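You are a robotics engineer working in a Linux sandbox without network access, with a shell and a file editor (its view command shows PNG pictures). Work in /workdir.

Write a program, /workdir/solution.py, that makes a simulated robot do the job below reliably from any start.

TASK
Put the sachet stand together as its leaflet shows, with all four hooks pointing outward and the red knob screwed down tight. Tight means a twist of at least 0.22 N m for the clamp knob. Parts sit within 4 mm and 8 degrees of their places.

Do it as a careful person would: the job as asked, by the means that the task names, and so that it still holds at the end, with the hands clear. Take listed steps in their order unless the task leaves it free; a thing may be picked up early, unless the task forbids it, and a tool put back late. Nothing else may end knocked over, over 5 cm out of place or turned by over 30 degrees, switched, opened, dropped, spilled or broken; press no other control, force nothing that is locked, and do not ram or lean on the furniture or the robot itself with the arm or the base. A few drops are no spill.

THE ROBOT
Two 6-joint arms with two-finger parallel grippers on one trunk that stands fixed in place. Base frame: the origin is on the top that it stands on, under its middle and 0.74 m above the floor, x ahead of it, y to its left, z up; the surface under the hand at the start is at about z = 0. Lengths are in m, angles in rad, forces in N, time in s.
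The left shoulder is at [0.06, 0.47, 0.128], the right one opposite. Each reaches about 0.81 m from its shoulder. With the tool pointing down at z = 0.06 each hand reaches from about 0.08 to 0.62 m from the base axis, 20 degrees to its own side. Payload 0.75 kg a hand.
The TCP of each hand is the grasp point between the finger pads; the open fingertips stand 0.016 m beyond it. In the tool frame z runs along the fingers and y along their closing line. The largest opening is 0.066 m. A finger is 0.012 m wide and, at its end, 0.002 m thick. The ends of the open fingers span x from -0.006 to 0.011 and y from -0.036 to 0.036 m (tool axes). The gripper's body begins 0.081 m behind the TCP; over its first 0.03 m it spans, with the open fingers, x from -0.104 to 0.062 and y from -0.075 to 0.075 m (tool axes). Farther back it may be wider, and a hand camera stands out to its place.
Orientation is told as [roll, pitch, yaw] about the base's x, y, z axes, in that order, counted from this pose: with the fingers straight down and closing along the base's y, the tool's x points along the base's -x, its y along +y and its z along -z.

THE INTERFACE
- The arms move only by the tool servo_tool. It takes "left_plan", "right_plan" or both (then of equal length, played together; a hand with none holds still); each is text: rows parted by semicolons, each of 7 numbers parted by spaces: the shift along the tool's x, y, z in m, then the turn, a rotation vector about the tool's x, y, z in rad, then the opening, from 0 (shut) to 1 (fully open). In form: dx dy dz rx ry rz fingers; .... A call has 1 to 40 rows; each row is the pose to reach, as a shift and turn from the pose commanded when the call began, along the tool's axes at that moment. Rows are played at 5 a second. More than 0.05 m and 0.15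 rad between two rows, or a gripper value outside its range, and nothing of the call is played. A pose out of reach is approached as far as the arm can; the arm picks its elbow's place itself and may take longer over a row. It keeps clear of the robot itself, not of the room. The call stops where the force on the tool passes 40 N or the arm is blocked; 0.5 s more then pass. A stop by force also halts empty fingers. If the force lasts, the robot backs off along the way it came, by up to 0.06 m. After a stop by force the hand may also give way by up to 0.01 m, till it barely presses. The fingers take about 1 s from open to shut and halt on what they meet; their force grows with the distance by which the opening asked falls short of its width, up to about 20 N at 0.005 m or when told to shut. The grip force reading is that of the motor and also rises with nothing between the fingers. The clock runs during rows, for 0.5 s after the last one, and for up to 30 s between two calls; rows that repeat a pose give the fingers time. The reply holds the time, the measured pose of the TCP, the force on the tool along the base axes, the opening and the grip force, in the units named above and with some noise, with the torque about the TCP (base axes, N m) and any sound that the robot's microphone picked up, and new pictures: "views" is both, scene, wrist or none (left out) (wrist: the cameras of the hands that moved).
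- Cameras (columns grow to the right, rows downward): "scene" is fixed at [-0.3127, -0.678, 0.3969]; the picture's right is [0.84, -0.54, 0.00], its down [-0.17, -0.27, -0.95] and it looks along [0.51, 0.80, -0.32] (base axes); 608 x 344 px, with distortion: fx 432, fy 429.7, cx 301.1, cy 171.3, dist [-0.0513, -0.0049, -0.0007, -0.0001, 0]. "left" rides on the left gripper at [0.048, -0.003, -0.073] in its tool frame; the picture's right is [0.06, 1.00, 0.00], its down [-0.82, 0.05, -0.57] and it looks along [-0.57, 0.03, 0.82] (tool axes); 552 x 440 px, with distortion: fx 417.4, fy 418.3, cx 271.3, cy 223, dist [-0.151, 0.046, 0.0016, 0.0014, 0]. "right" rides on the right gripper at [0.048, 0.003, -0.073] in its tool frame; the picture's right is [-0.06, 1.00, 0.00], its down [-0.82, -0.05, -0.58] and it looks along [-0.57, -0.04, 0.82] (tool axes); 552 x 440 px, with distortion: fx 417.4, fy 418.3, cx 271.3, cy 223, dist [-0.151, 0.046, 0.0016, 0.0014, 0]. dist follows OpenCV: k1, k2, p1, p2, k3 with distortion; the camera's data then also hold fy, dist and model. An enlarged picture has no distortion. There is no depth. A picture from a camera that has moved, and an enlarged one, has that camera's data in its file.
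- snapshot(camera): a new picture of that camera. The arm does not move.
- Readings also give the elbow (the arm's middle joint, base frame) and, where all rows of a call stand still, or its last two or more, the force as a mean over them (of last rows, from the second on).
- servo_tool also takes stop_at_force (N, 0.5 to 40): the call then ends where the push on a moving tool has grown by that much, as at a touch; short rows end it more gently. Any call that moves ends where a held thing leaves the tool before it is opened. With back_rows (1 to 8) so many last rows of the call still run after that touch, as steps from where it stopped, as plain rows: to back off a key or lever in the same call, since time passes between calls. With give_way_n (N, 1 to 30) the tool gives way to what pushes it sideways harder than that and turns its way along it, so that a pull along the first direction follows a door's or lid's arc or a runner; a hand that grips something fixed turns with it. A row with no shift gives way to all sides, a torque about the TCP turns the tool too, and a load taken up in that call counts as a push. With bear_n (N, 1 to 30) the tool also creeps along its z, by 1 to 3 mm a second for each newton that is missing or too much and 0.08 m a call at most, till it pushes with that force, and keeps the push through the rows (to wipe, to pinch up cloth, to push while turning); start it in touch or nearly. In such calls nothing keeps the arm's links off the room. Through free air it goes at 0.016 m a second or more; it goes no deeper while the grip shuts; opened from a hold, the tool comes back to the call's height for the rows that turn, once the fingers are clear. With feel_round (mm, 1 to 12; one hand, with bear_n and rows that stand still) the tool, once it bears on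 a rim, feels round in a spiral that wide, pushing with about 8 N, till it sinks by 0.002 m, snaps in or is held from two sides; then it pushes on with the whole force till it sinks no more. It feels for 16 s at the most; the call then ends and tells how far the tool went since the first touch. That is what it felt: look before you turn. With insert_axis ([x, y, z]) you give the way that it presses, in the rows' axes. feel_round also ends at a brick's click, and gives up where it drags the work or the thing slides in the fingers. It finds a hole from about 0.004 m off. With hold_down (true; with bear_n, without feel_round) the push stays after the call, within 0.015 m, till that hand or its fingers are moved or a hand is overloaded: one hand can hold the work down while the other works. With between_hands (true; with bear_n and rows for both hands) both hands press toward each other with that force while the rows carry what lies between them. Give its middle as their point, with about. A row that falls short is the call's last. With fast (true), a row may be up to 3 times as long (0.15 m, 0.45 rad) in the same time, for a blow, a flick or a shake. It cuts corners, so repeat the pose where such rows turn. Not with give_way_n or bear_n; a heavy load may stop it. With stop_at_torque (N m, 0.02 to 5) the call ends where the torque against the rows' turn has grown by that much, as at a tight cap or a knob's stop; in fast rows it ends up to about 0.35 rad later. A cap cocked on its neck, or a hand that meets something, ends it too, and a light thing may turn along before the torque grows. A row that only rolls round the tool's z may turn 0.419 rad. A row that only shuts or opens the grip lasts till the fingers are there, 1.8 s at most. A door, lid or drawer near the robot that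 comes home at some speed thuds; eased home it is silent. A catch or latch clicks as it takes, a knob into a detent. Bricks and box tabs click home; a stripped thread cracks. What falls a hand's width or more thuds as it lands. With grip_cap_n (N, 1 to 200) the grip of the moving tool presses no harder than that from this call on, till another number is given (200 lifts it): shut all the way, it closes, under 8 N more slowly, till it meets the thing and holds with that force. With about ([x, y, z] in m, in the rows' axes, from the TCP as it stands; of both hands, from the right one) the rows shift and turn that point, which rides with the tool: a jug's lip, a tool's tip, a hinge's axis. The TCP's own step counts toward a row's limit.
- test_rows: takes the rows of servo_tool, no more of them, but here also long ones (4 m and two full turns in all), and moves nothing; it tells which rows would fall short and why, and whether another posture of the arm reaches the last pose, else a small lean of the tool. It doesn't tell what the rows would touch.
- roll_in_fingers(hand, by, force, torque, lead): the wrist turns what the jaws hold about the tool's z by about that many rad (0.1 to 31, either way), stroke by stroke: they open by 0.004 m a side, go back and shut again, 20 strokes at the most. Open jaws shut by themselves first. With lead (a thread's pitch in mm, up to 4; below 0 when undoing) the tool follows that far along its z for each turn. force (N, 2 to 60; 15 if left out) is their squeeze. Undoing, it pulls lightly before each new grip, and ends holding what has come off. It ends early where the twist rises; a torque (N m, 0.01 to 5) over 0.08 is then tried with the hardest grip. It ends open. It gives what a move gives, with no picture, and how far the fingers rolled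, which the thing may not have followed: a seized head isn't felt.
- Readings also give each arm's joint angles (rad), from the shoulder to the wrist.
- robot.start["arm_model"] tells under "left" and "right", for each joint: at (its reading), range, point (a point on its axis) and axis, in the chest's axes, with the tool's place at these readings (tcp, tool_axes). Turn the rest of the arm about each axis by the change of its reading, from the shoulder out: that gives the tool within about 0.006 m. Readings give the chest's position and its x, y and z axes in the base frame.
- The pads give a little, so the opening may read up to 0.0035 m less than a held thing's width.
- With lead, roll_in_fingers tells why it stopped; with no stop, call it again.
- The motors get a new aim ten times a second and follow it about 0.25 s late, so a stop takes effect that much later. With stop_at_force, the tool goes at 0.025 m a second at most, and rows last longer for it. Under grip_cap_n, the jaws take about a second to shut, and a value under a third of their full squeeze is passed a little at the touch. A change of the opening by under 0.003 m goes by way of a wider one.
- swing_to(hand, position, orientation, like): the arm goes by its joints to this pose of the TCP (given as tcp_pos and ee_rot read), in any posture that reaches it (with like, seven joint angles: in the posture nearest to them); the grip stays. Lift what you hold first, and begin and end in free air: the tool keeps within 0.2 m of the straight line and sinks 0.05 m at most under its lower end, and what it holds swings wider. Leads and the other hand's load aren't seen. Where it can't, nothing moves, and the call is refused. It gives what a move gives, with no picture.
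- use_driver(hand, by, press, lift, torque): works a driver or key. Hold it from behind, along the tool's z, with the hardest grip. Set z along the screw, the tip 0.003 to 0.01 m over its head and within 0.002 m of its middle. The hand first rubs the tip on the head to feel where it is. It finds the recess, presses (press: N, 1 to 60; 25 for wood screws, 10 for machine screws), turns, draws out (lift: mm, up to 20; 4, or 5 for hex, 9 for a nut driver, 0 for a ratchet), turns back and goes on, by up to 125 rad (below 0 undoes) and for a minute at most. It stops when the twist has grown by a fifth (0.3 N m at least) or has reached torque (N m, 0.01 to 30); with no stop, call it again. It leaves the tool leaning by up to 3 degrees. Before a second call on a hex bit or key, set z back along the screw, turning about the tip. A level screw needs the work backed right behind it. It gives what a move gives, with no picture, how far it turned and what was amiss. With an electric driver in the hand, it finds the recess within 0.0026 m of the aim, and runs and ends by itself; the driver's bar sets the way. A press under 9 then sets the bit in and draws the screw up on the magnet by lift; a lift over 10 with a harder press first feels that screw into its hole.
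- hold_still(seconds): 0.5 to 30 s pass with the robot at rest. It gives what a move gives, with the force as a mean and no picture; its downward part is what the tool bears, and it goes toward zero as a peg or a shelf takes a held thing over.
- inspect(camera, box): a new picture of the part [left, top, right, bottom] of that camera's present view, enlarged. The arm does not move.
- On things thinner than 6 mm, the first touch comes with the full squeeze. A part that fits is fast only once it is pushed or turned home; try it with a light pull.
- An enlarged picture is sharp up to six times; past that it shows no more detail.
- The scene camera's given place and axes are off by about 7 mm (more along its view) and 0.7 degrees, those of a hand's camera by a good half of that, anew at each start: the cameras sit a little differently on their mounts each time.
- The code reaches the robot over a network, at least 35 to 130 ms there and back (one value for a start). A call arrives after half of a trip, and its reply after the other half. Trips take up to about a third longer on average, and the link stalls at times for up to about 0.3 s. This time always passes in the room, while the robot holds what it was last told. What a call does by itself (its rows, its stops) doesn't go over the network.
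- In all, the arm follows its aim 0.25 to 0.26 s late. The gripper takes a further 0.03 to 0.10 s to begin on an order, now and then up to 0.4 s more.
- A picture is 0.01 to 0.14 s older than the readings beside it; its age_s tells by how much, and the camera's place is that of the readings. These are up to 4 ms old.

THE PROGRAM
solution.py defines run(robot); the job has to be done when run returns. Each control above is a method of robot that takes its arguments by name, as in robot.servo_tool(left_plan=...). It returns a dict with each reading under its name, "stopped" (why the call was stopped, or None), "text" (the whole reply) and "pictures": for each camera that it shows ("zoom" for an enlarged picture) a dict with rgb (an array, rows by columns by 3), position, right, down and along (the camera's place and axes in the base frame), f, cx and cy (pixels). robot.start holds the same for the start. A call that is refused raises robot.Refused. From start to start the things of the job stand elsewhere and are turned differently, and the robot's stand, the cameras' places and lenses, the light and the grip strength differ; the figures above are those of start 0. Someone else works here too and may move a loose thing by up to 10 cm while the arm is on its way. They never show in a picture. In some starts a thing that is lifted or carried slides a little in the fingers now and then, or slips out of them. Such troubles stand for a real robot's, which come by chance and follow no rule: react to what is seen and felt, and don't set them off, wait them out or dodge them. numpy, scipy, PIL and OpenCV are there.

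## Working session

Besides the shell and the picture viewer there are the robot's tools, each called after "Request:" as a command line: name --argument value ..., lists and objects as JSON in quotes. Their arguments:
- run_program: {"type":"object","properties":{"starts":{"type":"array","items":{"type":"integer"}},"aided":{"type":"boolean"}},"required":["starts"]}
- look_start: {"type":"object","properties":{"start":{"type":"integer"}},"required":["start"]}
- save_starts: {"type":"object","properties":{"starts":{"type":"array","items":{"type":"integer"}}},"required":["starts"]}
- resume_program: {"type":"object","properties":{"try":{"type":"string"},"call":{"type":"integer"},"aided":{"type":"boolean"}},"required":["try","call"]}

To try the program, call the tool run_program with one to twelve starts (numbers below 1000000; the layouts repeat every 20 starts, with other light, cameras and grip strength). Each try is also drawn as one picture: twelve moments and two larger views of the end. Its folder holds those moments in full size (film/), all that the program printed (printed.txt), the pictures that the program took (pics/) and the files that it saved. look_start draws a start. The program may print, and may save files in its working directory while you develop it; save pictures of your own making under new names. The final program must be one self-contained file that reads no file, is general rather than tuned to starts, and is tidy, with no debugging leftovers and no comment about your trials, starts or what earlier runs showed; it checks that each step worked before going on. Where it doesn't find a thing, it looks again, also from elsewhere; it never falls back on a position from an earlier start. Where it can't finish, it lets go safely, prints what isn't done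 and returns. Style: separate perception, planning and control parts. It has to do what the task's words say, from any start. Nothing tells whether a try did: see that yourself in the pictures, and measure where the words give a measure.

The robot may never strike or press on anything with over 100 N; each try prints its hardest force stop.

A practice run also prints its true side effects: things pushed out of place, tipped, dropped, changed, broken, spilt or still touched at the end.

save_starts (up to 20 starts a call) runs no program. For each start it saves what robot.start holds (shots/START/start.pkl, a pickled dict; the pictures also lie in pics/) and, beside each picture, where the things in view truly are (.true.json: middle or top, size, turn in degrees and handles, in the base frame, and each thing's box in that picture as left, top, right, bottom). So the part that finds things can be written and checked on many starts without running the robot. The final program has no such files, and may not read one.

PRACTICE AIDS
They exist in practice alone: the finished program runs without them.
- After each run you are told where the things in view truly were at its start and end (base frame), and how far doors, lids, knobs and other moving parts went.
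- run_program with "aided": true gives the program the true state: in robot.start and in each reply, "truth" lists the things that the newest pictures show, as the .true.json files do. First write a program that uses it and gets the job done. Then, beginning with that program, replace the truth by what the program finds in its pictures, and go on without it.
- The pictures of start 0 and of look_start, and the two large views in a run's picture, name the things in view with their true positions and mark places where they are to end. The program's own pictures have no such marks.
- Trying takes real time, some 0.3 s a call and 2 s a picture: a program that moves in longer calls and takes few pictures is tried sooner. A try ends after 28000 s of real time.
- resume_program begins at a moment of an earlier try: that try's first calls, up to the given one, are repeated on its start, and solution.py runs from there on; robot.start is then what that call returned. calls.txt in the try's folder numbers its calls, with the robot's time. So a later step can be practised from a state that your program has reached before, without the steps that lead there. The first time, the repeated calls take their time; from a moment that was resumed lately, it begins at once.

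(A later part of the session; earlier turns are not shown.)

```bash
cd /workdir && cat src/00_head.py src/10_geometry.py src/20_shapes.py src/25_parts.py src/30_arm.py src/35_world.py
```

```text
"""Assemble the sachet stand: foot, post, hub, clamp knob and four hooks."""

import copy
import itertools

import cv2
import numpy as np
from scipy.optimize import linprog
from scipy.spatial import ConvexHull
from scipy.spatial.transform import Rotation


class Setback(Exception):
    """A step did not work out."""

# ======================================================================================
# Geometry
# ======================================================================================

MM = 1e-3
DEG = np.pi / 180
X, Y, Z = np.eye(3)
DOWN = np.diag([-1.0, 1.0, -1.0])  # tool axes with the fingers straight down


def pose(rotation=np.eye(3), position=(0, 0, 0)):
    frame = np.eye(4)
    frame[:3, :3], frame[:3, 3] = rotation, position
    return frame


def shift(*position):
    return pose(position=np.ravel(position))


def turn(axis, angle):
    """Pure rotation about an axis through the origin."""
    return pose(cv2.Rodrigues(np.asarray(axis, float) * angle)[0])


def inv(frame):
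    return pose(frame[:3, :3].T, -frame[:3, :3].T @ frame[:3, 3])


def apply(frame, points):
    return np.asarray(points) @ frame[:3, :3].T + frame[:3, 3]


def twist_of(frame):
    """Shift and rotation vector of a frame, as six numbers."""
    return np.r_[frame[:3, 3], Rotation.from_matrix(frame[:3, :3]).as_rotvec()]


def frame_of(twist):
    return pose(cv2.Rodrigues(np.asarray(twist[3:], float))[0], twist[:3])


def blend(start, end, share):
    return start @ frame_of(twist_of(inv(start) @ end) * share)


def unit(vector):
    return vector / np.maximum(np.linalg.norm(vector, axis=-1, keepdims=True), 1e-12)


def cross_matrix(v):
    return np.array([[0, -v[2], v[1]], [v[2], 0, -v[0]], [-v[1], v[0], 0]])


def adjoint(frame):
    rotation = frame[:3, :3]
    return np.block([[rotation, cross_matrix(frame[:3, 3]) @ rotation], [np.zeros((3, 3)), rotation]])


def angle_between(a, b):
    return np.arccos(np.clip(unit(a) @ unit(b), -1, 1))


def aligning(a, b):
    """Smallest rotation that takes direction a to direction b."""
    return turn(unit(np.cross(a, b)), angle_between(a, b))


def heading(vector):
    return np.arctan2(vector[1], vector[0])


def wrap(angle, period=2 * np.pi):
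    return (angle + period / 2) % period - period / 2


def distance(a, b):
    return np.linalg.norm(a[:3, 3] - b[:3, 3])


def spread(mm, degrees):
    """Standard deviations of a pose; each argument is one number or one per axis."""
    return np.r_[np.broadcast_to(mm, 3) * MM, np.broadcast_to(degrees, 3) * DEG]


# ======================================================================================
# Shapes: unions of convex solids, measured in mm
# ======================================================================================

PLAIN, YELLOW, RED, WOOD, WIRE = range(5)  # paints, which tell how an outline is recognised


class Solid:
    """Convex hull of some points, with its face planes and its edges, which may be rounded off."""

    def __init__(self, points, paint=PLAIN, rounding=0.0):
        self.points = np.asarray(points, float) * MM
        hull = ConvexHull(self.points.copy())
        self.planes = np.unique(hull.equations.round(7), axis=0)
        self.centre = self.points.mean(0)
        self.radius = np.linalg.norm(self.points - self.centre, axis=1).max()
        for point in self.points if rounding else ():
            normals = self.planes[np.abs(self.planes @ np.r_[point, 1]) < 1e-6, :3]
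            point -= np.linalg.lstsq(normals, np.full(len(normals), rounding * MM), rcond=None)[0]
        self.edges = []  # end, end, normal, normal, is a crease, paint, rounding
        probes = []
        for face, (corners, neighbours) in enumerate(zip(hull.simplices, hull.neighbors)):
            for k, other in enumerate(neighbours):
                n, m = hull.equations[face, :3], hull.equations[other, :3]
                if other > face and n @ m < 1 - 1e-6:
                    self.edges.append((*np.delete(corners, k), n, m, n @ m < 0.64, paint, rounding * MM))
                    ends = hull.points[np.delete(corners, k)]
                    probes.append(np.linspace(*ends, int(np.linalg.norm(ends[1] - ends[0]) / (4 * MM)) + 2))
        probes = np.vstack(probes)
        cell = max(2.5 * MM, self.radius / 12)
        self.probes = probes[np.unique(np.floor(probes / cell), axis=0, return_index=True)[1]]

    def gap(self, points):
        """Lower bound of the distance from points to the solid; negative inside."""
        return (points @ self.planes[:, :3].T + self.planes[:, 3]).max(1)

    def hides(self, eye, points, margin):
        """Which points lie behind the solid, grown by margin, when seen from eye."""
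        rays = points - eye
        lengths = np.linalg.norm(rays, axis=1)
        miss = np.linalg.norm(np.cross(rays, self.centre - eye), axis=1) / lengths
        hidden = miss < self.radius + 3 * abs(margin)
        slope = rays[hidden] @ self.planes[:, :3].T
        slope[np.abs(slope) < 1e-12] = 1e-12
        crossing = (margin - self.planes[:, :3] @ eye - self.planes[:, 3]) / slope
        enter = np.where(slope < 0, crossing, 0).max(1)
        leave = np.where(slope > 0, crossing, np.inf).min(1)
        hidden[hidden] = (enter < leave) & (enter < 1 - 0.3 * MM / lengths[hidden])
        return hidden


class Rim:
    """Line that shows from one side, such as the mouth of a hole in a flat face."""

    def __init__(self, points, normal=Z, closed=True):
        self.points = np.asarray(points, float) * MM
        count = len(self.points)
        self.edges = [(k, (k + 1) % count, normal, normal, True, PLAIN, 0.0) for k in range(count - (not closed))]


class Shape:
    def __init__(self, solids, rims=()):
        self.solids = solids
        pieces = [*solids, *rims]
        self.points = np.vstack([piece.points for piece in pieces])
        self.centre = (self.points.min(0) + self.points.max(0)) / 2
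        self.radius = np.linalg.norm(self.points - self.centre, axis=1).max()
        self.probes = np.vstack([self.points, *(solid.probes for solid in solids)])
        first = np.cumsum([0] + [len(piece.points) for piece in pieces])
        rows = [(first[k] + e[0], first[k] + e[1], *e[2:], k) for k, piece in enumerate(pieces) for e in piece.edges]
        (self.tail, self.head, self.left, self.right,
         self.crease, self.paint, self.rounding, self.owner) = map(np.array, zip(*rows))


class Body:
    """A rigid thing with a pose and a margin of doubt around it; one without a shape is a camera."""

    def __init__(self, shape, frame, margin=0.0):
        self.shape, self.frame, self.margin = shape, frame, margin

    @property
    def centre(self):
        return apply(self.frame, self.shape.centre)

    def move(self, change):
        self.frame = self.frame @ frame_of(change)

    def moved(self, motion):
        """A copy that is carried by a motion in the base frame."""
        return Body(self.shape, motion @ self.frame, self.margin)


def rectangle(length, width, z, x=0.0, y=0.0):
    return [(x + i * length / 2, y + j * width / 2, z) for i, j in ((1, 1), (-1, 1), (-1, -1), (1, -1))]


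def circle(radius, z, sides=24):
    angles = np.arange(sides) * 2 * np.pi / sides
    return [(radius * np.cos(a), radius * np.sin(a), z) for a in angles]


def box(length, width, bottom, top, x=0.0, y=0.0):
    return rectangle(length, width, bottom, x, y) + rectangle(length, width, top, x, y)


def rod(start, end, radius):
    tilt = aligning(Z, np.subtract(end, start))
    ring = apply(tilt, circle(radius, 0, 12))
    return np.vstack([ring + start, ring + end])


def ball(centre, radius):
    rings = [circle(radius * np.cos(a), radius * np.sin(a), 12) for a in np.linspace(-75, 75, 6) * DEG]
    return np.vstack(rings) + centre



# ======================================================================================
# The kit and its surroundings
# ======================================================================================

BOARD_HEIGHT = 9 * MM
BOARD_HALF = np.array([150, 250]) * MM
FOOT_RADIUS = 85 * MM
FOOT_HEIGHT = 14 * MM
SOCKET_FLOOR = 16 * MM
SOCKET_TOP = 47.7 * MM
POST_SHOULDER = 134.5 * MM
POST_LENGTH = 165 * MM
HUB_HALF = 8 * MM
SLOT_RADIUS = 29 * MM
TAB_LENGTH = 15 * MM
POST_HOLDER = shift(85 * MM, 130 * MM, 0)
HOOK_HOLDERS = [(-105 + 65 * k, -139.7) for k in range(4)]
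QUARTERS = [turn(Z, k * np.pi / 2) for k in range(4)]


class Kind:
    """A sort of thing: how it can rest, the turn after which it looks the same, its telltale paint, its balance point."""

    def __init__(self, name, shape, stances, period, paint=PLAIN, balance=None):
        self.name, self.shape, self.stances, self.period, self.paint = name, shape, stances, period * DEG, paint
        self.balance = shape.centre if balance is None else np.multiply(balance, MM)


def stance(height, axis=X, degrees=0):
    return shift(0, 0, height * MM) @ turn(axis, degrees * DEG)


def lobed(z):
    angles = (np.arange(8)[:, None] * 45 + (-7, 0, 7)).ravel() * DEG
    return [(r * np.cos(a), r * np.sin(a), z) for a, r in zip(angles, itertools.cycle((17.2, 17.5, 17.2)))]


def hub_holes(z):
    holes = [rectangle(11.8, 11.8, z)] + [apply(quarter, rectangle(12.85, 5.8, z, 29)) for quarter in QUARTERS]
    return [Rim(hole, Z * np.sign(z)) for hole in holes]


BOARD = Kind("board", Shape(
    [Solid(box(299.5, 499.5, -9, 0), WOOD, 0.5), Solid(box(27, 27, 0.1, 25, 85, 130), PLAIN, 0.5),
     *(Solid(box(16, 23, 0.1, 16.3, *place), PLAIN, 0.4) for place in HOOK_HOLDERS)],
    [Rim(rectangle(6, 13, 16.3, *place)) for place in HOOK_HOLDERS]), [stance(9)], 360)
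LEAFLET = Kind("leaflet", Shape(
    [Solid(rectangle(1, 420, 4, -95.5) + rectangle(1, 420, 260, 52) + rectangle(1, 1, 0, 52))]), [stance(0)], 360)
FOOT = Kind("foot", Shape(
    [Solid(circle(85, 0, 96) + circle(85, 13.6, 96), RED, 4.5), Solid(box(28.3, 28.3, 15, 47.7), PLAIN, 0.5)],
    [Rim(rectangle(20.2, 20.2, 47.7))]), [stance(0)], 90)
POST = Kind("post", Shape(
    [Solid(box(16, 16, 0, 134.5), PLAIN, 0.4), Solid(box(11, 11, 134.5, 144.5) + rectangle(7.5, 7.5, 149)),
     Solid(circle(3.8, 149, 16) + circle(3.8, 163.5, 16) + circle(2.9, 165, 16))]),
    [stance(8, Y, 90) @ shift(0, 0, -80 * MM)], 360)
HUB = Kind("hub", Shape(
    [Solid(box(82, 24, -8, 8), PLAIN, 0.5), Solid(box(24, 82, -8, 8), PLAIN, 0.5)],
    hub_holes(8) + hub_holes(-8)), [stance(8)], 90)
KNOB = Kind("knob", Shape(
    [Solid(lobed(33) + lobed(47), RED), Solid(circle(10.5, 0) + circle(10.5, 33))]),
    [stance(0), stance(47, X, 180), stance(13.5, Y, 79) @ shift(0, 0, -16 * MM)], 360, RED)
HOOK = Kind("hook", Shape(
    [Solid(box(20, 14, 0, 22), YELLOW, 0.8), Solid(box(12, 5, -12, 0) + rectangle(8.2, 3.3, -15), YELLOW, 0.3),
     Solid(rod((8, 0, 9), (79.5, 0, 9), 1.4), WIRE), Solid(rod((79.5, 0, 9), (93, 0, 22), 1.4), WIRE),
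     Solid(ball((93, 0, 22), 3.6), YELLOW)]),
    [stance(7, X, 90), stance(7, X, -90), stance(16, Y, 13), stance(16.3), stance(22, X, 180)], 360, YELLOW, (9, 0, 8))

TABLE = Body(Shape([Solid(box(2000, 2000, -200, 0))]), np.eye(4))
TRUNK_BASE = Body(Shape([Solid(circle(49, 0, 48) + circle(49, 51, 48))]), np.eye(4))
TRUNK = Body(Shape([Solid(circle(43, 51) + circle(30, 105)), Solid(rod((6, 0, 70), (-200, 0, 700), 17))]), np.eye(4), 4 * MM)


class Part(Body):
    """A thing of the job. Once built in, it has a parent and its proper pose in the parent's axes."""

    def __init__(self, kind):
        super().__init__(kind.shape, None)
        self.kind = kind
        self.parent = self.seat = None

# ======================================================================================
# The arms: kinematics and shape
# ======================================================================================

UPPER_ARM = np.array([0.0595, 0, 0.3])
FOREARM = 0.3
HAND_LENGTH = 0.2
JOINT_AXES = (Z, Y, Y, Z, Y, Z)
LINKS = [shift(link) for link in (0 * Z, UPPER_ARM, FOREARM * Z, 0 * Z, 0 * Z, HAND_LENGTH * Z)]
LOWEST = np.array([-2.9, -1.7, 0.42, -2.9, 0.25, -2.98])
HIGHEST = np.array([2.9, 1.15, 2.9, 2.9, 2.15, 2.98])
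FULL_OPENING = 0.066
FINGERTIP = np.array([3.5, 0, 16]) * MM  # middle of the fingers' ends in the tool's axes


def finger_shape(side):
    inner = [(-1.7, 0, 16), (8.7, 0, 16), (-22.5, 4.5, -42), (29.5, 4.5, -42), (-16, 5, -81), (23, 5, -81)]
    outer = [(-1.2, 2, 16), (8.2, 2, 16), (-11.5, 22, -42), (18.5, 22, -42), (-16, 22, -81), (23, 22, -81)]
    return Shape([Solid(np.multiply(inner + outer, (1, side, 1)))])


def fingertip_outline(opening):
    """What a hand's camera sees of the ends of its own fingers."""
    line = np.array([(-11.16, 2.3, -14), (-1.72, 0, 16), (8.69, 0, 16), (15.07, 12, -14)]) + Y * opening / 2 / MM
    return Shape([], [Rim(line * (1, side, 1), -Z, closed=False) for side in (1, -1)])


FINGERS = {side: finger_shape(side) for side in (1, -1)}
HOUSING = Shape([Solid(box(78, 150, -111, -81) + box(62, 90, -111, -81, 31)), Solid(box(84, 56, -150, -81, -70)),
                 Solid(box(70, 80, -225, -111))])
CAMERA_CASE = Shape([Solid(box(30, 40, -90, -64, 50))])
FOREARM_SHAPE = Shape([Solid(rod((0, 0, -20), (0, 0, 300), 34))])
UPPER_ARM_SHAPE = Shape([Solid(rod((0, 0, 0), (0, 0, 315), 30)), Solid(circle(55, -40) + circle(55, 50))])


class Offsets:
    """How far each joint truly lies from its reading."""

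    def __init__(self):
        self.angles = np.zeros(6)

    def move(self, change):
        self.angles = self.angles + change


class Hand:
    """What is known of one arm. Joint angles are always as read; poses are true unless they are called nominal."""

    def __init__(self, side, start):
        self.side = side
        mirror = -1 if side == "left" else 1
        self.signs = np.array([mirror, 1, 1, mirror, 1, mirror])
        self.shoulder = np.array([0.06, -0.47 * mirror, 0.128])
        self.offsets = Offsets()
        self.load = self.grasp = self.grip = None  # the part held, the grasp used, the part's pose in the tool's axes
        self.read(start)
        self.nominal_mount = inv(self.nominal_tool(self.q)) @ camera_frame(start["pictures"][side])
        self.mount = Body(None, self.nominal_mount)

    def read(self, reply):
        rotation = Rotation.from_euler("xyz", reply[f"{self.side}_ee_rot"]).as_matrix() @ DOWN
        self.opening = reply[f"{self.side}_opening"]
        self.follow(pose(rotation, reply[f"{self.side}_tcp_pos"]))

    def follow(self, nominal_tool):
        self.q = self.nominal_joints(nominal_tool)
        self.tool = self.tool_at(self.q)
        if self.load:
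            self.load.frame = self.tool @ self.grip

    def chain(self, angles):
        """Frames at the six joints and at the tool."""
        frames, frame = [], shift(self.shoulder)
        for axis, angle, link in zip(JOINT_AXES, angles * self.signs, LINKS):
            frames.append(frame @ turn(axis, angle))
            frame = frames[-1] @ link
        return frames + [frame]

    def nominal_tool(self, q):
        return self.chain(q)[-1]

    def tool_at(self, q):
        return self.nominal_tool(q + self.offsets.angles)

    def jacobian(self, q, point):
        """Shift of a point on the tool, and the tool's turn, for each joint; in the base's axes."""
        frames = np.array(self.chain(q + self.offsets.angles)[:6])
        axes = np.einsum("kij,kj->ki", frames[:, :3, :3], JOINT_AXES) * self.signs[:, None]
        return np.c_[np.cross(axes, point - frames[:, :3, 3]), axes].T

    def nominal_joints(self, tools):
        """Joint angles for one pose or for a stack of poses; the elbow is straight where they are out of reach."""
        tools = np.asarray(tools)
        wrist = tools[..., :3, 3] - HAND_LENGTH * tools[..., :3, 2] - self.shoulder
        x, y, z = np.moveaxis(wrist, -1, 0)
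        upper, kink = np.linalg.norm(UPPER_ARM), np.arctan2(UPPER_ARM[0], UPPER_ARM[2])
        bend = np.arccos(np.clip((x * x + y * y + z * z - upper ** 2 - FOREARM ** 2) / (2 * upper * FOREARM), -1, 1))
        base = np.arctan2(y, x)
        lift = np.arctan2(np.hypot(x, y), z) - np.arctan2(FOREARM * np.sin(bend), upper + FOREARM * np.cos(bend))
        forearm = Rotation.from_euler("ZY", np.stack([base, lift + bend], -1)).as_matrix()
        m = np.swapaxes(forearm, -1, -2) @ tools[..., :3, :3]
        wrist_angles = (np.arctan2(m[..., 1, 2], m[..., 0, 2]), np.arccos(np.clip(m[..., 2, 2], -1, 1)),
                        np.arctan2(m[..., 2, 1], -m[..., 2, 0]))
        return np.stack([base, lift - kink, bend + kink, *wrist_angles], -1) * self.signs

    def joints(self, tools):
        return self.nominal_joints(tools) - self.offsets.angles

    def gripper(self, tool, opening):
        fingers = [Body(FINGERS[side], tool @ shift(0, side * opening / 2, 0), 1.5 * MM) for side in FINGERS]
        return fingers + [Body(HOUSING, tool, 5 * MM), Body(CAMERA_CASE, tool, 3 * MM)]

    def bodies(self, q=None, opening=None):
        """Fingers, housing, camera, forearm and upper arm; as they are now unless told otherwise."""
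        frames = self.chain((self.q if q is None else q) + self.offsets.angles)
        links = [Body(FOREARM_SHAPE, frames[2], 4 * MM), Body(UPPER_ARM_SHAPE, frames[1], 4 * MM)]
        return self.gripper(frames[-1], self.opening if opening is None else opening) + links


def camera_frame(picture):
    left, _, right = np.linalg.svd(np.array([picture["right"], picture["down"], picture["along"]]).T)
    return pose(left @ right, picture["position"])


def strain(q):
    """How near postures come to the joints' limits; infinite beyond them."""
    room = np.minimum(q - LOWEST, HIGHEST - q)
    cost = np.exp(-np.maximum(room, 0) / (0.1, 0.1, 0.25, 0.2, 0.1, 0.1)).sum(-1) + np.abs(q) @ (0, 0, 0, 0.1, 0, 0.06)
    return np.where((room > 0).all(-1), cost, np.inf)


class World:
    """What is known of the hands and of the things on the table."""

    def __init__(self, start):
        self.hands = [Hand(side, start) for side in ("left", "right")]
        self.parts = [Part(kind) for kind in (BOARD, LEAFLET, FOOT, POST, HUB, KNOB, HOOK, HOOK, HOOK, HOOK)]
        self.board, self.leaflet, self.foot, self.post, self.hub, self.knob, *self.hooks = self.parts

    def other(self, hand):
        return self.hands[hand is self.hands[0]]

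    def things(self, *without):
        return [TRUNK_BASE, TRUNK] + [part for part in self.parts if part.frame is not None and part not in without]

    def stand(self):
        """The foot and what has been built onto it, each part after its parent."""
        return [self.foot] + [part for part in self.parts if part.parent]

    def level(self, points):
        """Height of the surface under points."""
        on_board = (np.abs(apply(inv(self.board.frame), points)[..., :2]) < BOARD_HALF).all(-1)
        on_foot = np.linalg.norm((points - self.foot.frame[:3, 3])[..., :2], axis=-1) < FOOT_RADIUS - 2 * MM
        return np.where(on_foot, BOARD_HEIGHT + FOOT_HEIGHT, on_board * BOARD_HEIGHT)

    def rested(self, kind, frame):
        """The pose into which a loose thing sinks from one that is nearly right."""
        for limit in (10 * DEG, 4 * DEG):
            balance, points = apply(frame, kind.balance), apply(frame, kind.shape.probes)
            arms = points - balance
            room = points[:, 2] - self.level(points)
            sinking = -np.c_[np.ones(len(arms)), arms[:, 1], -arms[:, 0]]
            rise, *tilt = linprog((1, 0, 0), sinking, room, bounds=[(None, None)] + [(-limit, limit)] * 2).x
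            frame = shift(balance + rise * Z) @ frame_of([0, 0, 0, *tilt, 0]) @ shift(-balance) @ frame
        return frame
```

```bash
cd /workdir && cat src/40_vision.py
```

```text
# ======================================================================================
# Perception: fitting shapes to the edges in pictures
# ======================================================================================

SEARCH_LIMIT = 120  # pixels


class View:
    """One picture, with its lens, the robot's bodies that screen it and the maps that the edge search reads."""

    def __init__(self, picture, camera, screens=(), riders=()):
        self.camera, self.fixed_screens = camera, list(screens)
        self.riders = [body.moved(inv(camera.frame)) for body in riders]
        self.rgb = picture["rgb"]
        self.size = np.array(self.rgb.shape[1::-1])
        self.focal = np.array([picture["f"], picture.get("fy", picture["f"])])
        self.centre = np.array([picture["cx"], picture["cy"]])
        self.dist = np.asarray(picture.get("dist", np.zeros(5)), float)
        colour = cv2.GaussianBlur(self.rgb.astype(np.float32), (0, 0), 0.7)
        r, g, b = np.moveaxis(colour, 2, 0)
        total = r + g + b + 30
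        yellow = np.clip(((g - b) - 0.6 * np.abs(r - g)) / total * 6 - 0.25, 0, 1)
        red = np.clip(((r - g) - np.maximum(g - b, 0)) / total * 6 - 0.2, 0, 1)
        wood = np.clip((r - b) / total * 8 - 0.3, 0, 1)
        self.shade = np.sqrt(colour / 255 + 0.01)
        self.tint = np.dstack([yellow, red, wood]).astype(np.float32)
        self.fields = {}

    @property
    def screens(self):
        return self.fixed_screens + [body.moved(self.camera.frame) for body in self.riders]

    def edge_fields(self, coarse):
        """Smoothed edge directions on a grid that is coarse pixels wide: two maps for each paint."""
        if coarse not in self.fields:
            gx, gy = (cv2.Sobel(self.shade, -1, i, 1 - i, scale=0.25) for i in (1, 0))
            power = (gx * gx + gy * gy).sum(2) + 0.025 ** 2
            maps = [(gx * gx - gy * gy).sum(2) / power, 2 * (gx * gy).sum(2) / power]
            for tint in np.moveaxis(self.tint, 2, 0):
                gx, gy = (cv2.Sobel(tint, -1, i, 1 - i, scale=-0.25) for i in (1, 0))
                maps += [g / np.sqrt(gx * gx + gy * gy + 0.15 ** 2) for g in (gx, gy)]
            free = self.unscreened()
            smooth = [cv2.GaussianBlur(m * free, (0, 0), 0.6 * coarse)[::coarse, ::coarse] for m in maps]
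            self.fields[coarse] = np.pad(smooth, ((0, 0), *[(SEARCH_LIMIT // coarse + 2,) * 2] * 2))
        return self.fields[coarse]

    def unscreened(self):
        """Mask of the pixels that no body of the robot covers."""
        mask = np.ones(self.rgb.shape[:2], np.uint8)
        for body in self.screens:
            for solid in body.shape.solids:
                points = apply(inv(self.camera.frame) @ body.frame, solid.probes)
                points = points[points[:, 2] > 0.7 * np.linalg.norm(points[:, :2], axis=1)]
                if len(points) > 2:
                    cv2.fillConvexPoly(mask, cv2.convexHull(np.rint(self.project(points)).astype(np.int32)), 0)
        return cv2.erode(mask, np.ones((7, 7)))

    def project(self, points):
        """Pixels of points that are given in the camera's axes."""
        x, y = (points[:, :2] / np.maximum(points[:, 2:], 1e-3)).T
        k1, k2, p1, p2, _ = self.dist
        r2 = np.minimum(x * x + y * y, 1.5)
        scale = 1 + k1 * r2 + k2 * r2 * r2
        bent = np.c_[x * scale + 2 * p1 * x * y + p2 * (r2 + 2 * x * x), y * scale + 2 * p2 * x * y + p1 * (r2 + 2 * y * y)]
        return bent * self.focal + self.centre

    def pixels(self, points):
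        return self.project(apply(inv(self.camera.frame), np.atleast_2d(points)))

    def on_level(self, pixels, height):
        """Points at this height that the pixels show."""
        matrix = np.array([[self.focal[0], 0, self.centre[0]], [0, self.focal[1], self.centre[1]], [0, 0, 1]])
        flat = cv2.undistortPoints(np.reshape(pixels, (-1, 1, 2)).astype(float), matrix, self.dist)[:, 0]
        rays = np.c_[flat, np.ones(len(flat))] @ self.camera.frame[:3, :3].T
        eye = self.camera.frame[:3, 3]
        return eye + rays * (height - eye[2]) / np.minimum(rays[:, 2:], -1e-3)

    def outline(self, body, blockers=(), step=5.0):
        return Outline(self, body, [*self.screens, *blockers], step)

    def contains(self, pixels, border=3):
        return ((pixels >= border) & (pixels <= self.size - 1 - border)).all(-1)

    def shows(self, points, blockers=(), border=3):
        """Which points lie in the picture with nothing in front of them."""
        points = np.atleast_2d(points)
        seen = apply(inv(self.camera.frame), points)
        shown = (seen[:, 2] > 0.015) & self.contains(self.project(seen), border)
        shown[shown] = unhidden(self.camera.frame[:3, 3], points[shown], [*self.screens, *blockers])
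        return shown

    def scale(self, point):
        """Pixels per metre at a point."""
        return self.focal[0] / np.linalg.norm(point - self.camera.frame[:3, 3])


def unhidden(eye, points, blockers):
    free = np.ones(len(points), bool)
    rays = unit(points - eye)
    for body in blockers:
        offset = body.centre - eye
        if not (offset @ offset - np.maximum(rays @ offset, 0) ** 2 < (body.shape.radius + 3 * body.margin) ** 2).any():
            continue
        back = inv(body.frame)
        local_eye, local = apply(back, eye), apply(back, points)
        for solid in body.shape.solids:
            free[free] = ~solid.hides(local_eye, local[free], body.margin)
    return free


class Outline:
    """Sample points on the edges of a body that a view should show."""

    def __init__(self, view, body, blockers=(), step=5.0):
        shape = body.shape
        to_camera = inv(view.camera.frame) @ body.frame
        eye = inv(to_camera)[:3, 3]
        tail, head = shape.points[shape.tail], shape.points[shape.head]
        sight = unit(eye - (tail + head) / 2)
        left, right = (shape.left * sight).sum(1), (shape.right * sight).sum(1)
        border = left * right < 0
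        edges = np.flatnonzero(border | (shape.crease & (left > 0.05) & (right > 0.05)))
        depth = np.minimum(apply(to_camera, tail[edges])[:, 2], apply(to_camera, head[edges])[:, 2])
        across = np.linalg.norm(np.cross(head[edges] - tail[edges], sight[edges]), axis=1)
        steps = np.minimum(across * view.focal[0] / np.maximum(depth, 0.04) / step, 250)
        counts = np.diff(np.floor(np.r_[0.5, 0.5 + np.cumsum(steps)])).astype(int)
        edge = np.repeat(edges, counts)
        rank = np.arange(len(edge)) - np.repeat(np.cumsum(counts) - counts, counts)
        share = ((rank + 0.5) / np.repeat(counts, counts))[:, None]
        points = tail[edge] * (1 - share) + head[edge] * share
        bulge = unit(shape.left[edge] + shape.right[edge])
        sideways = unit(np.cross(head[edge] - tail[edge], eye - points))
        bulge[border[edge]] = (sideways * np.sign((sideways * bulge).sum(1, keepdims=True)))[border[edge]]
        points += bulge * shape.rounding[edge, None]
        seen = apply(to_camera, points)
        keep = (seen[:, 2] > 0.015) & view.contains(view.project(seen))
        for k, solid in enumerate(shape.solids):
            test = keep & (shape.owner[edge] != k)
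            buried = (solid.gap(points[test]) < 0.05 * MM) & (shape.owner[edge[test]] < len(shape.solids))
            keep[test] = ~(buried | solid.hides(eye, points[test], 0.0))
        others = [other for other in blockers if other is not body]
        keep[keep] = unhidden(view.camera.frame[:3, 3], apply(body.frame, points[keep]), others)
        self.view, self.body = view, body
        self.edge, self.share, self.points, self.bulge = edge[keep], share[keep], points[keep], bulge[keep]
        self.weight = np.where(shape.paint[self.edge] == WIRE, 0.04, np.where(border[self.edge], 1.0, 0.5))
        self.paint = np.where(border[self.edge], shape.paint[self.edge], PLAIN)
        self.pixels = view.project(seen[keep])

        def moved(direction):
            return view.project(apply(to_camera, self.points + 0.1 * MM * unit(direction))) - self.pixels

        self.along = unit(moved(head[self.edge] - tail[self.edge]))
        self.normals = self.along[:, ::-1] * (1, -1)
        outward = (moved(self.bulge) * self.normals).sum(1)
        self.normals[outward < 0] *= -1

    def contrast(self, reach):
        """Strength of an edge at each whole-pixel offset along each normal."""
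        offsets = np.arange(-reach - 1, reach + 2)

        def slopes(image):
            total = 0
            for side in (-1.5, 0, 1.5):
                at = (self.pixels + side * self.along)[:, None] + offsets[:, None] * self.normals[:, None]
                total = total + cv2.remap(image, at.astype(np.float32), None, cv2.INTER_LINEAR,
                                          borderMode=cv2.BORDER_REPLICATE)
            return (total[:, :-2] - total[:, 2:]) / 3

        strength = np.linalg.norm(slopes(self.view.shade), axis=2)
        tint = slopes(self.view.tint)
        for paint in (YELLOW, RED, WOOD):
            rows = self.paint == paint
            falling = cv2.blur(tint[rows, :, paint - 1], (3, 1)) if rows.any() else 0
            strength[rows] *= 0.35 + np.clip(falling * 6, -0.3, 1.5)
        return strength

    def match(self, reach):
        """Find the picture's edge near each sample; sets found (pixels) and trust (0 to 1)."""
        self.found, self.trust = self.pixels, np.zeros(len(self.pixels))
        if len(self.pixels):
            strength = self.contrast(reach + 1)
            before, middle, after = strength[:, :-2], strength[:, 1:-1], strength[:, 2:]
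            offsets = np.arange(-reach, reach + 1)
            merit = np.sqrt(middle) * ((middle >= before) & (middle > after)) * np.exp(-(offsets / (reach + 1.0)) ** 2)
            best = np.arange(len(merit)), merit.argmax(1)
            a, b, c = before[best], middle[best], after[best]
            offset = offsets[best[1]] + np.clip(0.5 * (c - a) / np.maximum(2 * b - a - c, 1e-6), -0.5, 0.5)
            self.found = self.pixels + offset[:, None] * self.normals
            self.trust = np.clip((b - 0.012) / 0.04, 0, 1) * (merit[best] > 0)
        return self

    def misfit(self):
        """Distances in pixels to the found edges, and their change with the body's and the camera's pose."""
        to_camera = inv(self.view.camera.frame) @ self.body.frame
        seen = apply(to_camera, self.points)
        errors = ((self.view.project(seen) - self.found) * self.normals).sum(1)
        scaled = self.normals * self.view.focal / seen[:, 2:]
        pull = np.c_[scaled, -(scaled * seen[:, :2]).sum(1) / seen[:, 2]]
        local = pull @ to_camera[:3, :3]
        return errors, np.c_[local, np.cross(self.points, local)], -np.c_[pull, np.cross(seen, pull)]

    def hits(self):
        return (self.trust * (np.abs(self.misfit()[0]) < 1.2)) @ self.weight


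def best_shift(outlines, reach, coarse=2):
    """The shift in pixels that lays outlines best on the edges of their common picture, and its score."""
    pixels, normals, paints = (np.concatenate(column) for column in zip(*((o.pixels, o.normals, o.paint) for o in outlines)))
    if len(pixels) < 8:
        return np.zeros(2), 0.0
    cells = max(1, int(min(reach, SEARCH_LIMIT) / coarse))
    corner = SEARCH_LIMIT // coarse + 2 - cells
    fields = outlines[0].view.edge_fields(coarse)[:, corner:, corner:]
    windows = np.lib.stride_tricks.sliding_window_view(fields, (2 * cells + 1,) * 2, (1, 2))
    total = np.zeros((2 * cells + 1,) * 2, np.float32)
    for (u, v), (x, y), paint in zip(np.rint(pixels / coarse).astype(int), normals.tolist(), paints):
        if paint in (YELLOW, RED, WOOD):
            total += 1.5 * x * windows[2 * paint, v, u] + 1.5 * y * windows[2 * paint + 1, v, u]
        else:
            total += (x * x - y * y) * windows[0, v, u] + 2 * x * y * windows[1, v, u]
    offsets = np.arange(-cells, cells + 1)
    total *= 1 - 0.08 * (offsets ** 2 + offsets[:, None] ** 2) / cells ** 2
    row, column = np.unravel_index(total.argmax(), total.shape)
    return offsets[[column, row]] * float(coarse), float(total.max()) / (len(pixels) + 10)


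class Tie:
    """Expected pose of a body in the axes of an anchor body or of the base, and how sure it is at a pivot on the body."""

    def __init__(self, subject, sigma, anchor=None, frame=None, pivot=np.zeros(3)):
        self.subject, self.sigma, self.anchor = subject, sigma, anchor
        self.frame = self.present() if frame is None else frame
        self.axes = adjoint(pose(self.frame[:3, :3]) @ shift(-pivot))

    def present(self):
        return self.subject.frame if self.anchor is None else inv(self.anchor.frame) @ self.subject.frame

    def misfit(self):
        slopes = [(self.subject, self.axes), (self.anchor, -self.axes @ adjoint(inv(self.present())))]
        return self.axes @ twist_of(inv(self.frame) @ self.present()), 1 / self.sigma ** 2, slopes


class OffsetTie:
    """Keeps a hand's joint offsets small."""

    def __init__(self, hand):
        self.subject = hand.offsets

    def misfit(self):
        return self.subject.angles, np.full(6, (2.5 * DEG) ** -2), [(self.subject, np.eye(6))]


class ArmTie:
    """A hand's camera is where the joint readings, their offsets and the camera's mount put it."""

    def __init__(self, camera, hand, sigma):
        self.subject, self.hand, self.q, self.sigma = camera, hand, hand.q, sigma

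    def misfit(self):
        expected = self.hand.tool_at(self.q) @ self.hand.mount.frame
        by_joints = np.kron(np.eye(2), expected[:3, :3].T) @ self.hand.jacobian(self.q, expected[:3, 3])
        slopes = [(self.subject, np.eye(6)), (self.hand.mount, -np.eye(6)), (self.hand.offsets, -by_joints)]
        return twist_of(inv(expected) @ self.subject.frame), 1 / self.sigma ** 2, slopes


def adjust(ties, outlines=(), scale=1.0):
    """One step of least squares for the ties' subjects; edges farther off than scale pixels count less."""
    free = list(dict.fromkeys(tie.subject for tie in ties))
    columns = {subject: slice(6 * k, 6 * k + 6) for k, subject in enumerate(free)}
    terms = [tie.misfit() for tie in ties]
    for outline in outlines:
        errors, by_body, by_camera = outline.misfit()
        weights = outline.weight * outline.trust / (1 + (errors / scale) ** 2) ** 2 / (2 * scale) ** 2
        terms.append((errors, weights, [(outline.body, by_body), (outline.view.camera, by_camera)]))
    normal, gradient = np.zeros((6 * len(free),) * 2), np.zeros(6 * len(free))
    for errors, weights, slopes in terms:
        slopes = [(columns[subject], slope) for subject, slope in slopes if subject in columns]
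        for rows, slope in slopes:
            gradient[rows] += slope.T @ (errors * weights)
            for other_rows, other in slopes:
                normal[rows, other_rows] += slope.T @ (other * weights[:, None])
    for subject, change in zip(free, np.linalg.solve(normal, -gradient).reshape(-1, 6)):
        subject.move(change)


def fit(sights, ties, blockers=(), reaches=(8, 5, 3, 2), step=5.0):
    """Move the ties' subjects until each (view, body) in sights lies on its picture's edges; returns the outlines."""
    for reach in reaches:
        outlines = [view.outline(body, blockers, step).match(reach) for view, body in sights]
        for share in (0.5, 0.35, 0.25):
            adjust(ties, outlines, share * reach)
    return outlines


def support(outlines):
    """Share of the outlines' samples that lie on an edge of their picture."""
    return sum(outline.hits() for outline in outlines) / (sum(outline.weight.sum() for outline in outlines) + 3)
```

```bash
cd /workdir && cat src/45_eyes.py
```

```text
# ======================================================================================
# Perception: finding the things
# ======================================================================================

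WORK_AREA = ((-0.09, 0.52), (-0.42, 0.43))
FLAT = spread((30, 30, 0.2), (0.1, 0.1, 10))
RESTING = spread((20, 20, 2.5), (6, 6, 20))
RANDOM = np.random.default_rng(0)
CONVINCING = 0.55  # share of an outline that has to lie on edges


def grid(xs, ys, step):
    return [np.array([x, y, 0]) for x in np.arange(*xs, step) for y in np.arange(*ys, step)]


def slide(view, body, reach, blockers=(), step=5.0, coarse=2):
    """Shift a body on its level, by up to reach in m, to where a view shows it best; returns the score."""
    outline = view.outline(body, blockers, step)
    if len(outline.points) < 8:
        return 0.0
    middle = apply(body.frame, outline.points.mean(0))
    pixels, score = best_shift([outline], reach * view.scale(middle), coarse)
    body.frame = shift(view.on_level(view.pixels(middle) + pixels, middle[2])[0] - middle) @ body.frame
    return score * np.sqrt(len(outline.points))


def aim_camera(view, bodies, reach, rolls=(0,), coarse=2):
    """Turn a camera, by up to reach in pixels, to where its picture shows the bodies best."""
    start, tries = view.camera.frame, []
    for roll in rolls:
        view.camera.frame = start @ turn(Z, roll * DEG)
        pixels, score = best_shift([view.outline(body, bodies, 3 + coarse) for body in bodies], reach, coarse)
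        tries.append((score, view.camera.frame @ aligning(np.r_[pixels / view.focal, 1], Z)))
    view.camera.frame = max(tries, key=lambda found: found[0])[1]


def evidence(outlines):
    """Samples that lie on an edge, less half of those that do not."""
    return sum(1.5 * outline.hits() - 0.5 * outline.weight.sum() for outline in outlines)


def best_fit(part, frames, views, blockers, sigma=RESTING):
    """Fit a part from each of some poses, leave it at the one that the views bear out best and return its outlines."""
    tries = []
    for frame in frames:
        part.frame = frame
        showing = [view for view in views if view.shows(apply(frame, part.shape.probes[::7]), border=0).any()]
        outlines = fit([(view, part) for view in showing], [Tie(part, sigma)], blockers, (6, 4, 3, 2), 4)
        tries.append((evidence(outlines), support(outlines), part.frame))
    _, share, part.frame = max(tries, key=lambda found: found[0])
    return share


def likeliest(part, frames, view, reach, blockers, count=4, step=5.0):
    """The poses, out of many and after sliding them, that agree best with a view."""
    tries = []
    for part.frame in frames:
        tries.append((slide(view, part, reach, blockers, step, 3), part.frame))
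    return [frame for _, frame in sorted(tries, key=lambda found: -found[0])[:count]]


def patches(view, paint):
    """Middles and areas, in pixels, of the patches of a paint."""
    mask = (view.tint[..., paint - 1] > 0.6).astype(np.uint8) & view.unscreened()
    _, _, stats, middles = cv2.connectedComponentsWithStats(cv2.morphologyEx(mask, cv2.MORPH_OPEN, np.ones((3, 3))))
    return zip(middles[1:], stats[1:, cv2.CC_STAT_AREA])


def leads(world, kind, views):
    """Where to search for a kind of thing, best first: a view, places in it and how far around each."""
    if kind.paint == PLAIN:
        places = np.array(grid(*WORK_AREA, 0.06))
        found = [(view, places[view.shows(places + 0.02 * Z, world.things(), 0)], 0.036) for view in views]
        return sorted(found, key=lambda lead: -len(lead[1]) * lead[0].scale(world.foot.centre) ** 2)
    found = []
    for view in views:
        for middle, area in patches(view, kind.paint):
            place = view.on_level(middle, 0.045 if kind is KNOB else 0.02)[0]
            inside = all(low < number < high for number, (low, high) in zip(place, WORK_AREA))
            if inside and 80 < area / (view.scale(place) * MM) ** 2 < 2500:
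                found.append((area, (view, [place], 0.03)))
    return [lead for _, lead in sorted(found, key=lambda lead: -lead[0])]


def search(world, part, views):
    """Find a loose part anywhere on the table; its pose is None if the views do not show it."""
    kind, part.frame = part.kind, None
    blockers = world.things()
    known = [Body(body.shape, body.frame, 2 * MM) for body in world.things(world.board)]
    yaws = [turn(Z, yaw) for yaw in np.arange(0, kind.period, 6.5 * MM / kind.shape.radius)]
    best = CONVINCING, None
    for view, places, reach in leads(world, kind, views):
        if kind.paint != PLAIN and not view.shows(view.on_level(view.pixels(places), 0.0), known, 0)[0]:
            continue
        frames = [shift(*place[:2], world.level(place)) @ yaw @ stance
                  for place in places for yaw in yaws for stance in kind.stances]
        frames = likeliest(part, frames, view, reach, blockers, 3)
        frames += likeliest(part, [world.rested(kind, frame) for frame in frames], view, 0.015, blockers)
        share = best_fit(part, frames, views, blockers)
        if share > 0.35:
            share = best_fit(part, [part.frame, world.rested(kind, part.frame)], views, blockers)
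        log("search", kind.name, round(share, 2), tw(part.frame))  #D
        if share > best[0] and all(distance(part.frame, body.frame) > 0.01 for body in blockers):
            best = share, part.frame
        part.frame = None
        if best[0] > 0.72:
            break
    part.frame = best[1]
    return part.frame is not None


def refit(ties, views, blockers, tries=10):
    """Fit the ties' subjects, which move along with the first, from several nearby poses; returns the outlines."""
    bodies, lead, found = [tie.subject for tie in ties], ties[0], []
    start = [body.frame for body in bodies]
    for k in range(tries):
        change = np.linalg.solve(lead.axes, RANDOM.normal(0, lead.sigma)) * (k > 1)
        for body, frame in zip(bodies, start):
            body.frame = start[0] @ frame_of(change) @ inv(start[0]) @ frame
        if k:
            outlines = [views[0].outline(body, blockers) for body in bodies]
            nearest = max(outlines, key=lambda outline: len(outline.points)).body
            across = np.r_[best_shift(outlines, 36)[0], 0] / views[0].scale(nearest.centre)
            for body in bodies:
                body.frame = shift(views[0].camera.frame[:3, :3] @ across) @ body.frame
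        outlines = fit(list(itertools.product(views, bodies)), ties, blockers, (10, 6, 3, 2))
        found.append((evidence(outlines), outlines, [body.frame for body in bodies]))
        _, outlines, frames = max(found, key=lambda result: result[0])
        for body, frame in zip(bodies, frames):
            body.frame = frame
        if k and support(outlines) > 0.75:
            break
    return outlines


def find_furniture(world, view):
    """First, rough places of the foot, the board and the leaflet."""
    rough = spread((30, 30, 8), (0.7, 0.7, 5))
    for part in (world.foot, world.board, world.leaflet):
        height = 0.0 if part is world.leaflet else BOARD_HEIGHT
        places = np.array(grid((0.1, 0.46), (-0.2, 0.21), 0.05))
        if part is world.leaflet:
            places = np.array(grid((0.25, 0.36), (-0.1, 0.11), 0.05)) + world.board.frame[:3, 3] * (1, 1, 0)
        frames = [shift(place + height * Z) for place in places]
        blockers = world.things()
        share = best_fit(part, likeliest(part, frames, view, 0.04, blockers, step=7), [view], blockers, rough)
        part.frame = shift(*part.frame[:2, 3], height) @ turn(Z, heading(part.frame[:, 0]))
        log(part.kind.name, round(share, 2), tw(part.frame))  #D
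    world.post.frame = world.board.frame @ POST_HOLDER


class Calibration:
    """Pictures of the board, from which the joints' offsets and the cameras' true places are worked out."""

    def __init__(self, world, scene_camera):
        self.world = world
        self.views, self.finger_sights = [], []
        self.ties = [Tie(scene_camera, spread(8, 0.7))]
        for hand in world.hands:
            self.ties += [OffsetTie(hand), Tie(hand.mount, spread(4, 0.35))]

    def add_fingers(self, hand, picture):
        """A camera's mount shows in where it sees its own fingertips."""
        view, tips = View(picture, hand.mount), Body(fingertip_outline(hand.opening), np.eye(4))
        tie, tries = Tie(hand.mount, spread(4, 0.35)), []
        for depth in np.arange(-14, 15, 4) * MM:
            hand.mount.frame = tie.frame @ shift(depth * Z)
            pixels, score = best_shift([view.outline(tips, step=3)], 40)
            tries.append((score, hand.mount.frame @ shift(*-pixels / view.scale(FINGERTIP), 0)))
        hand.mount.frame = max(tries, key=lambda found: found[0])[1]
        outlines = fit([(view, tips)], [tie], step=3)
        log("fingers", hand.side, round(support(outlines), 2), tw(inv(tie.frame) @ hand.mount.frame))  #D
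        self.finger_sights.append((view, tips))

    def add(self, view, hand=None):
        """Lay a view on the landmarks and work all out anew; a view that does not show them is left out."""
        world = self.world
        loose = [world.board, world.foot, world.post, world.leaflet]
        landmarks = [TRUNK_BASE, *loose]
        ties = self.ties + ([ArmTie(view.camera, hand, spread(0.4, 0.06))] if hand else [])
        before = [(subject, copy.copy(vars(subject))) for subject in [tie.subject for tie in ties] + loose]
        if hand:
            aim_camera(view, landmarks, 70, (-3, 0, 3), 4)
        sights = [(seen, body) for seen in [view, *self.views] for body in landmarks] + self.finger_sights
        standing = [Tie(part, FLAT) for part in loose] + [Tie(world.post, spread(0.7, 3), world.board, POST_HOLDER)]
        outlines = fit(sights, ties + standing, world.things(), (12, 7, 4, 2, 2), 7)
        log("view", hand and hand.side, [round(support([o]), 2) for o in outlines[:5]], round(support(outlines[:4]), 2))  #D
        if hand and support(outlines[:len(landmarks)]) < 0.45:
            for subject, state in before:
                vars(subject).update(state)
            return False
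        self.views.append(view)
        self.ties = ties
        return True


IN_HAND = spread((2.5, 0.7, 2.5), (3, 5, 2))
SHIFTED = spread((4, 4, 1.5), (3, 3, 6))
PLAY = {POST: spread((0.3, 0.3, 0.6), (1, 1, 2)), HUB: spread(0.4, (1, 1, 3)), KNOB: spread((0.5, 0.5, 2), (1, 1, 90)),
        HOOK: spread(0.4, (2, 2, 3))}


class Eyes:
    """Takes pictures and brings the world up to date with them."""

    def __init__(self, robot, world):
        self.robot, self.world = robot, world
        self.lenses = robot.start["pictures"]
        self.scene_camera = Body(None, camera_frame(self.lenses["scene"]))

    def steady(self):
        reply = self.robot.hold_still(seconds=0.5)
        for hand in self.world.hands:
            hand.read(reply)

    def view(self, hand=None, around=None, radius=0.075):
        """A new view from a hand, else from the scene camera; enlarged around a point, or None if that is out of sight."""
        name = hand.side if hand else "scene"
        camera = Body(None, hand.tool @ hand.mount.frame if hand else self.scene_camera.frame)
        screens = [body for other in self.world.hands if other is not hand for body in other.bodies()]
        riders = [body for body in hand.bodies() if body.shape not in (HOUSING, CAMERA_CASE)] if hand else []
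        if around is None:
            return View(self.robot.snapshot(camera=name)["pictures"][name], camera, screens, riders)
        wide = View(self.lenses[name], camera, screens, riders)
        if not wide.shows(around + 0.4 * radius * np.r_[np.eye(3), -np.eye(3)], self.world.things()[:2], 8).any():
            return None
        half = radius * wide.scale(around) * wide.size / wide.size[1]
        middle = np.clip(wide.pixels(around)[0], half, wide.size - half)
        picture = self.robot.inspect(camera=name, box=np.r_[middle - half, middle + half].astype(int).tolist())["pictures"]["zoom"]
        nominal = hand.nominal_tool(hand.q) @ hand.nominal_mount if hand else camera_frame(self.lenses[name])
        camera.frame = camera.frame @ pose(nominal[:3, :3].T @ camera_frame(picture)[:3, :3])
        return View(picture, camera, screens, riders)

    def side_views(self, hand, point):
        """Enlarged views of a point from the other hand and from the scene camera."""
        views = [self.view(self.world.other(hand), point), self.view(None, point)]
        return [view for view in views if view]

    def stand_ties(self):
        foot, *others = self.world.stand()
        upright = shift(*foot.frame[:2, 3], BOARD_HEIGHT) @ turn(Z, heading(foot.frame[:, 0]))
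        return [Tie(foot, spread((4, 4, 1.2), (0.5, 0.5, 5)), frame=upright),
                *(Tie(part, PLAY[part.kind], part.parent, part.seat) for part in others)]

    def grip_tie(self, hand, sigma=IN_HAND):
        pads = apply(inv(hand.grip), FINGERTIP - 4 * MM * Z)
        return Tie(hand.load, sigma, Body(None, hand.tool), hand.grip, pads)

    def follow_part(self, part, views):
        """Correct the pose of a loose part that should be about where it was; tells whether it is."""
        before = part.frame
        outlines = refit([Tie(part, SHIFTED)], views, self.world.things())
        log("follow", part.kind.name, round(support(outlines), 2), tw(inv(before) @ part.frame))  #D
        shot(views, [part], self.world.things(), "follow")  #D
        if support(outlines) < CONVINCING:
            part.frame = before
        return support(outlines) >= CONVINCING

    def follow_load(self, hand, views, sigma=IN_HAND):
        """Measure how a hand holds its load; tells whether the views show it there."""
        outlines = refit([self.grip_tie(hand, sigma)], views, self.world.things(), 16)
        log("load", hand.load.kind.name, round(support(outlines), 2), int(sum(o.weight.sum() for o in outlines)), tw(inv(hand.tool) @ hand.load.frame @ inv(hand.grip)))  #D
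        shot(views, [hand.load], self.world.things(), "load")  #D
        if support(outlines) >= CONVINCING:
            hand.grip = inv(hand.tool) @ hand.load.frame
        hand.load.frame = hand.tool @ hand.grip
        return support(outlines) >= CONVINCING

    def fit_together(self, ties, main, others):
        """Fit the ties' subjects in one view that sets the axes and in others whose cameras may be a little off."""
        bodies, blockers = [tie.subject for tie in ties], self.world.things()
        views, camera_ties = [main], []
        for view in others:
            tie = Tie(view.camera, spread(2, 0.25))
            aim_camera(view, bodies, 0.008 * view.scale(bodies[-1].centre))
            share = support(fit([(view, body) for body in bodies], [tie], blockers))
            log("   side view", round(share, 2), tw(inv(tie.frame) @ view.camera.frame))  #D
            if share > 0.35:
                views.append(view)
                camera_ties.append(tie)
        outlines = fit(list(itertools.product(views, bodies)), ties + camera_ties, blockers, (8, 5, 3, 2, 2), 4)
        shot([main, *others], bodies, blockers, "together")  #D
        return {body: support([outline for outline in outlines if outline.body is body]) for body in bodies}

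    def line_up(self, hand, point):
        """Measure a hand's load and the stand against each other; tells whether the load was seen."""
        self.steady()
        main, others = self.view(hand), self.side_views(hand, point)
        ties = self.stand_ties()
        before = self.world.foot.frame  #D
        share = support(refit(ties, [main], self.world.things(), 4))
        log("stand", round(share, 2), tw(inv(before) @ self.world.foot.frame))  #D
        self.follow_load(hand, [main])
        shares = self.fit_together([*ties, self.grip_tie(hand)], main, others)
        log("line up", {body.kind.name: round(float(v), 2) for body, v in shares.items()}, tw(inv(hand.tool) @ hand.load.frame @ inv(hand.grip)))  #D
        hand.grip = inv(hand.tool) @ hand.load.frame
        return shares[hand.load] > 0.4
```

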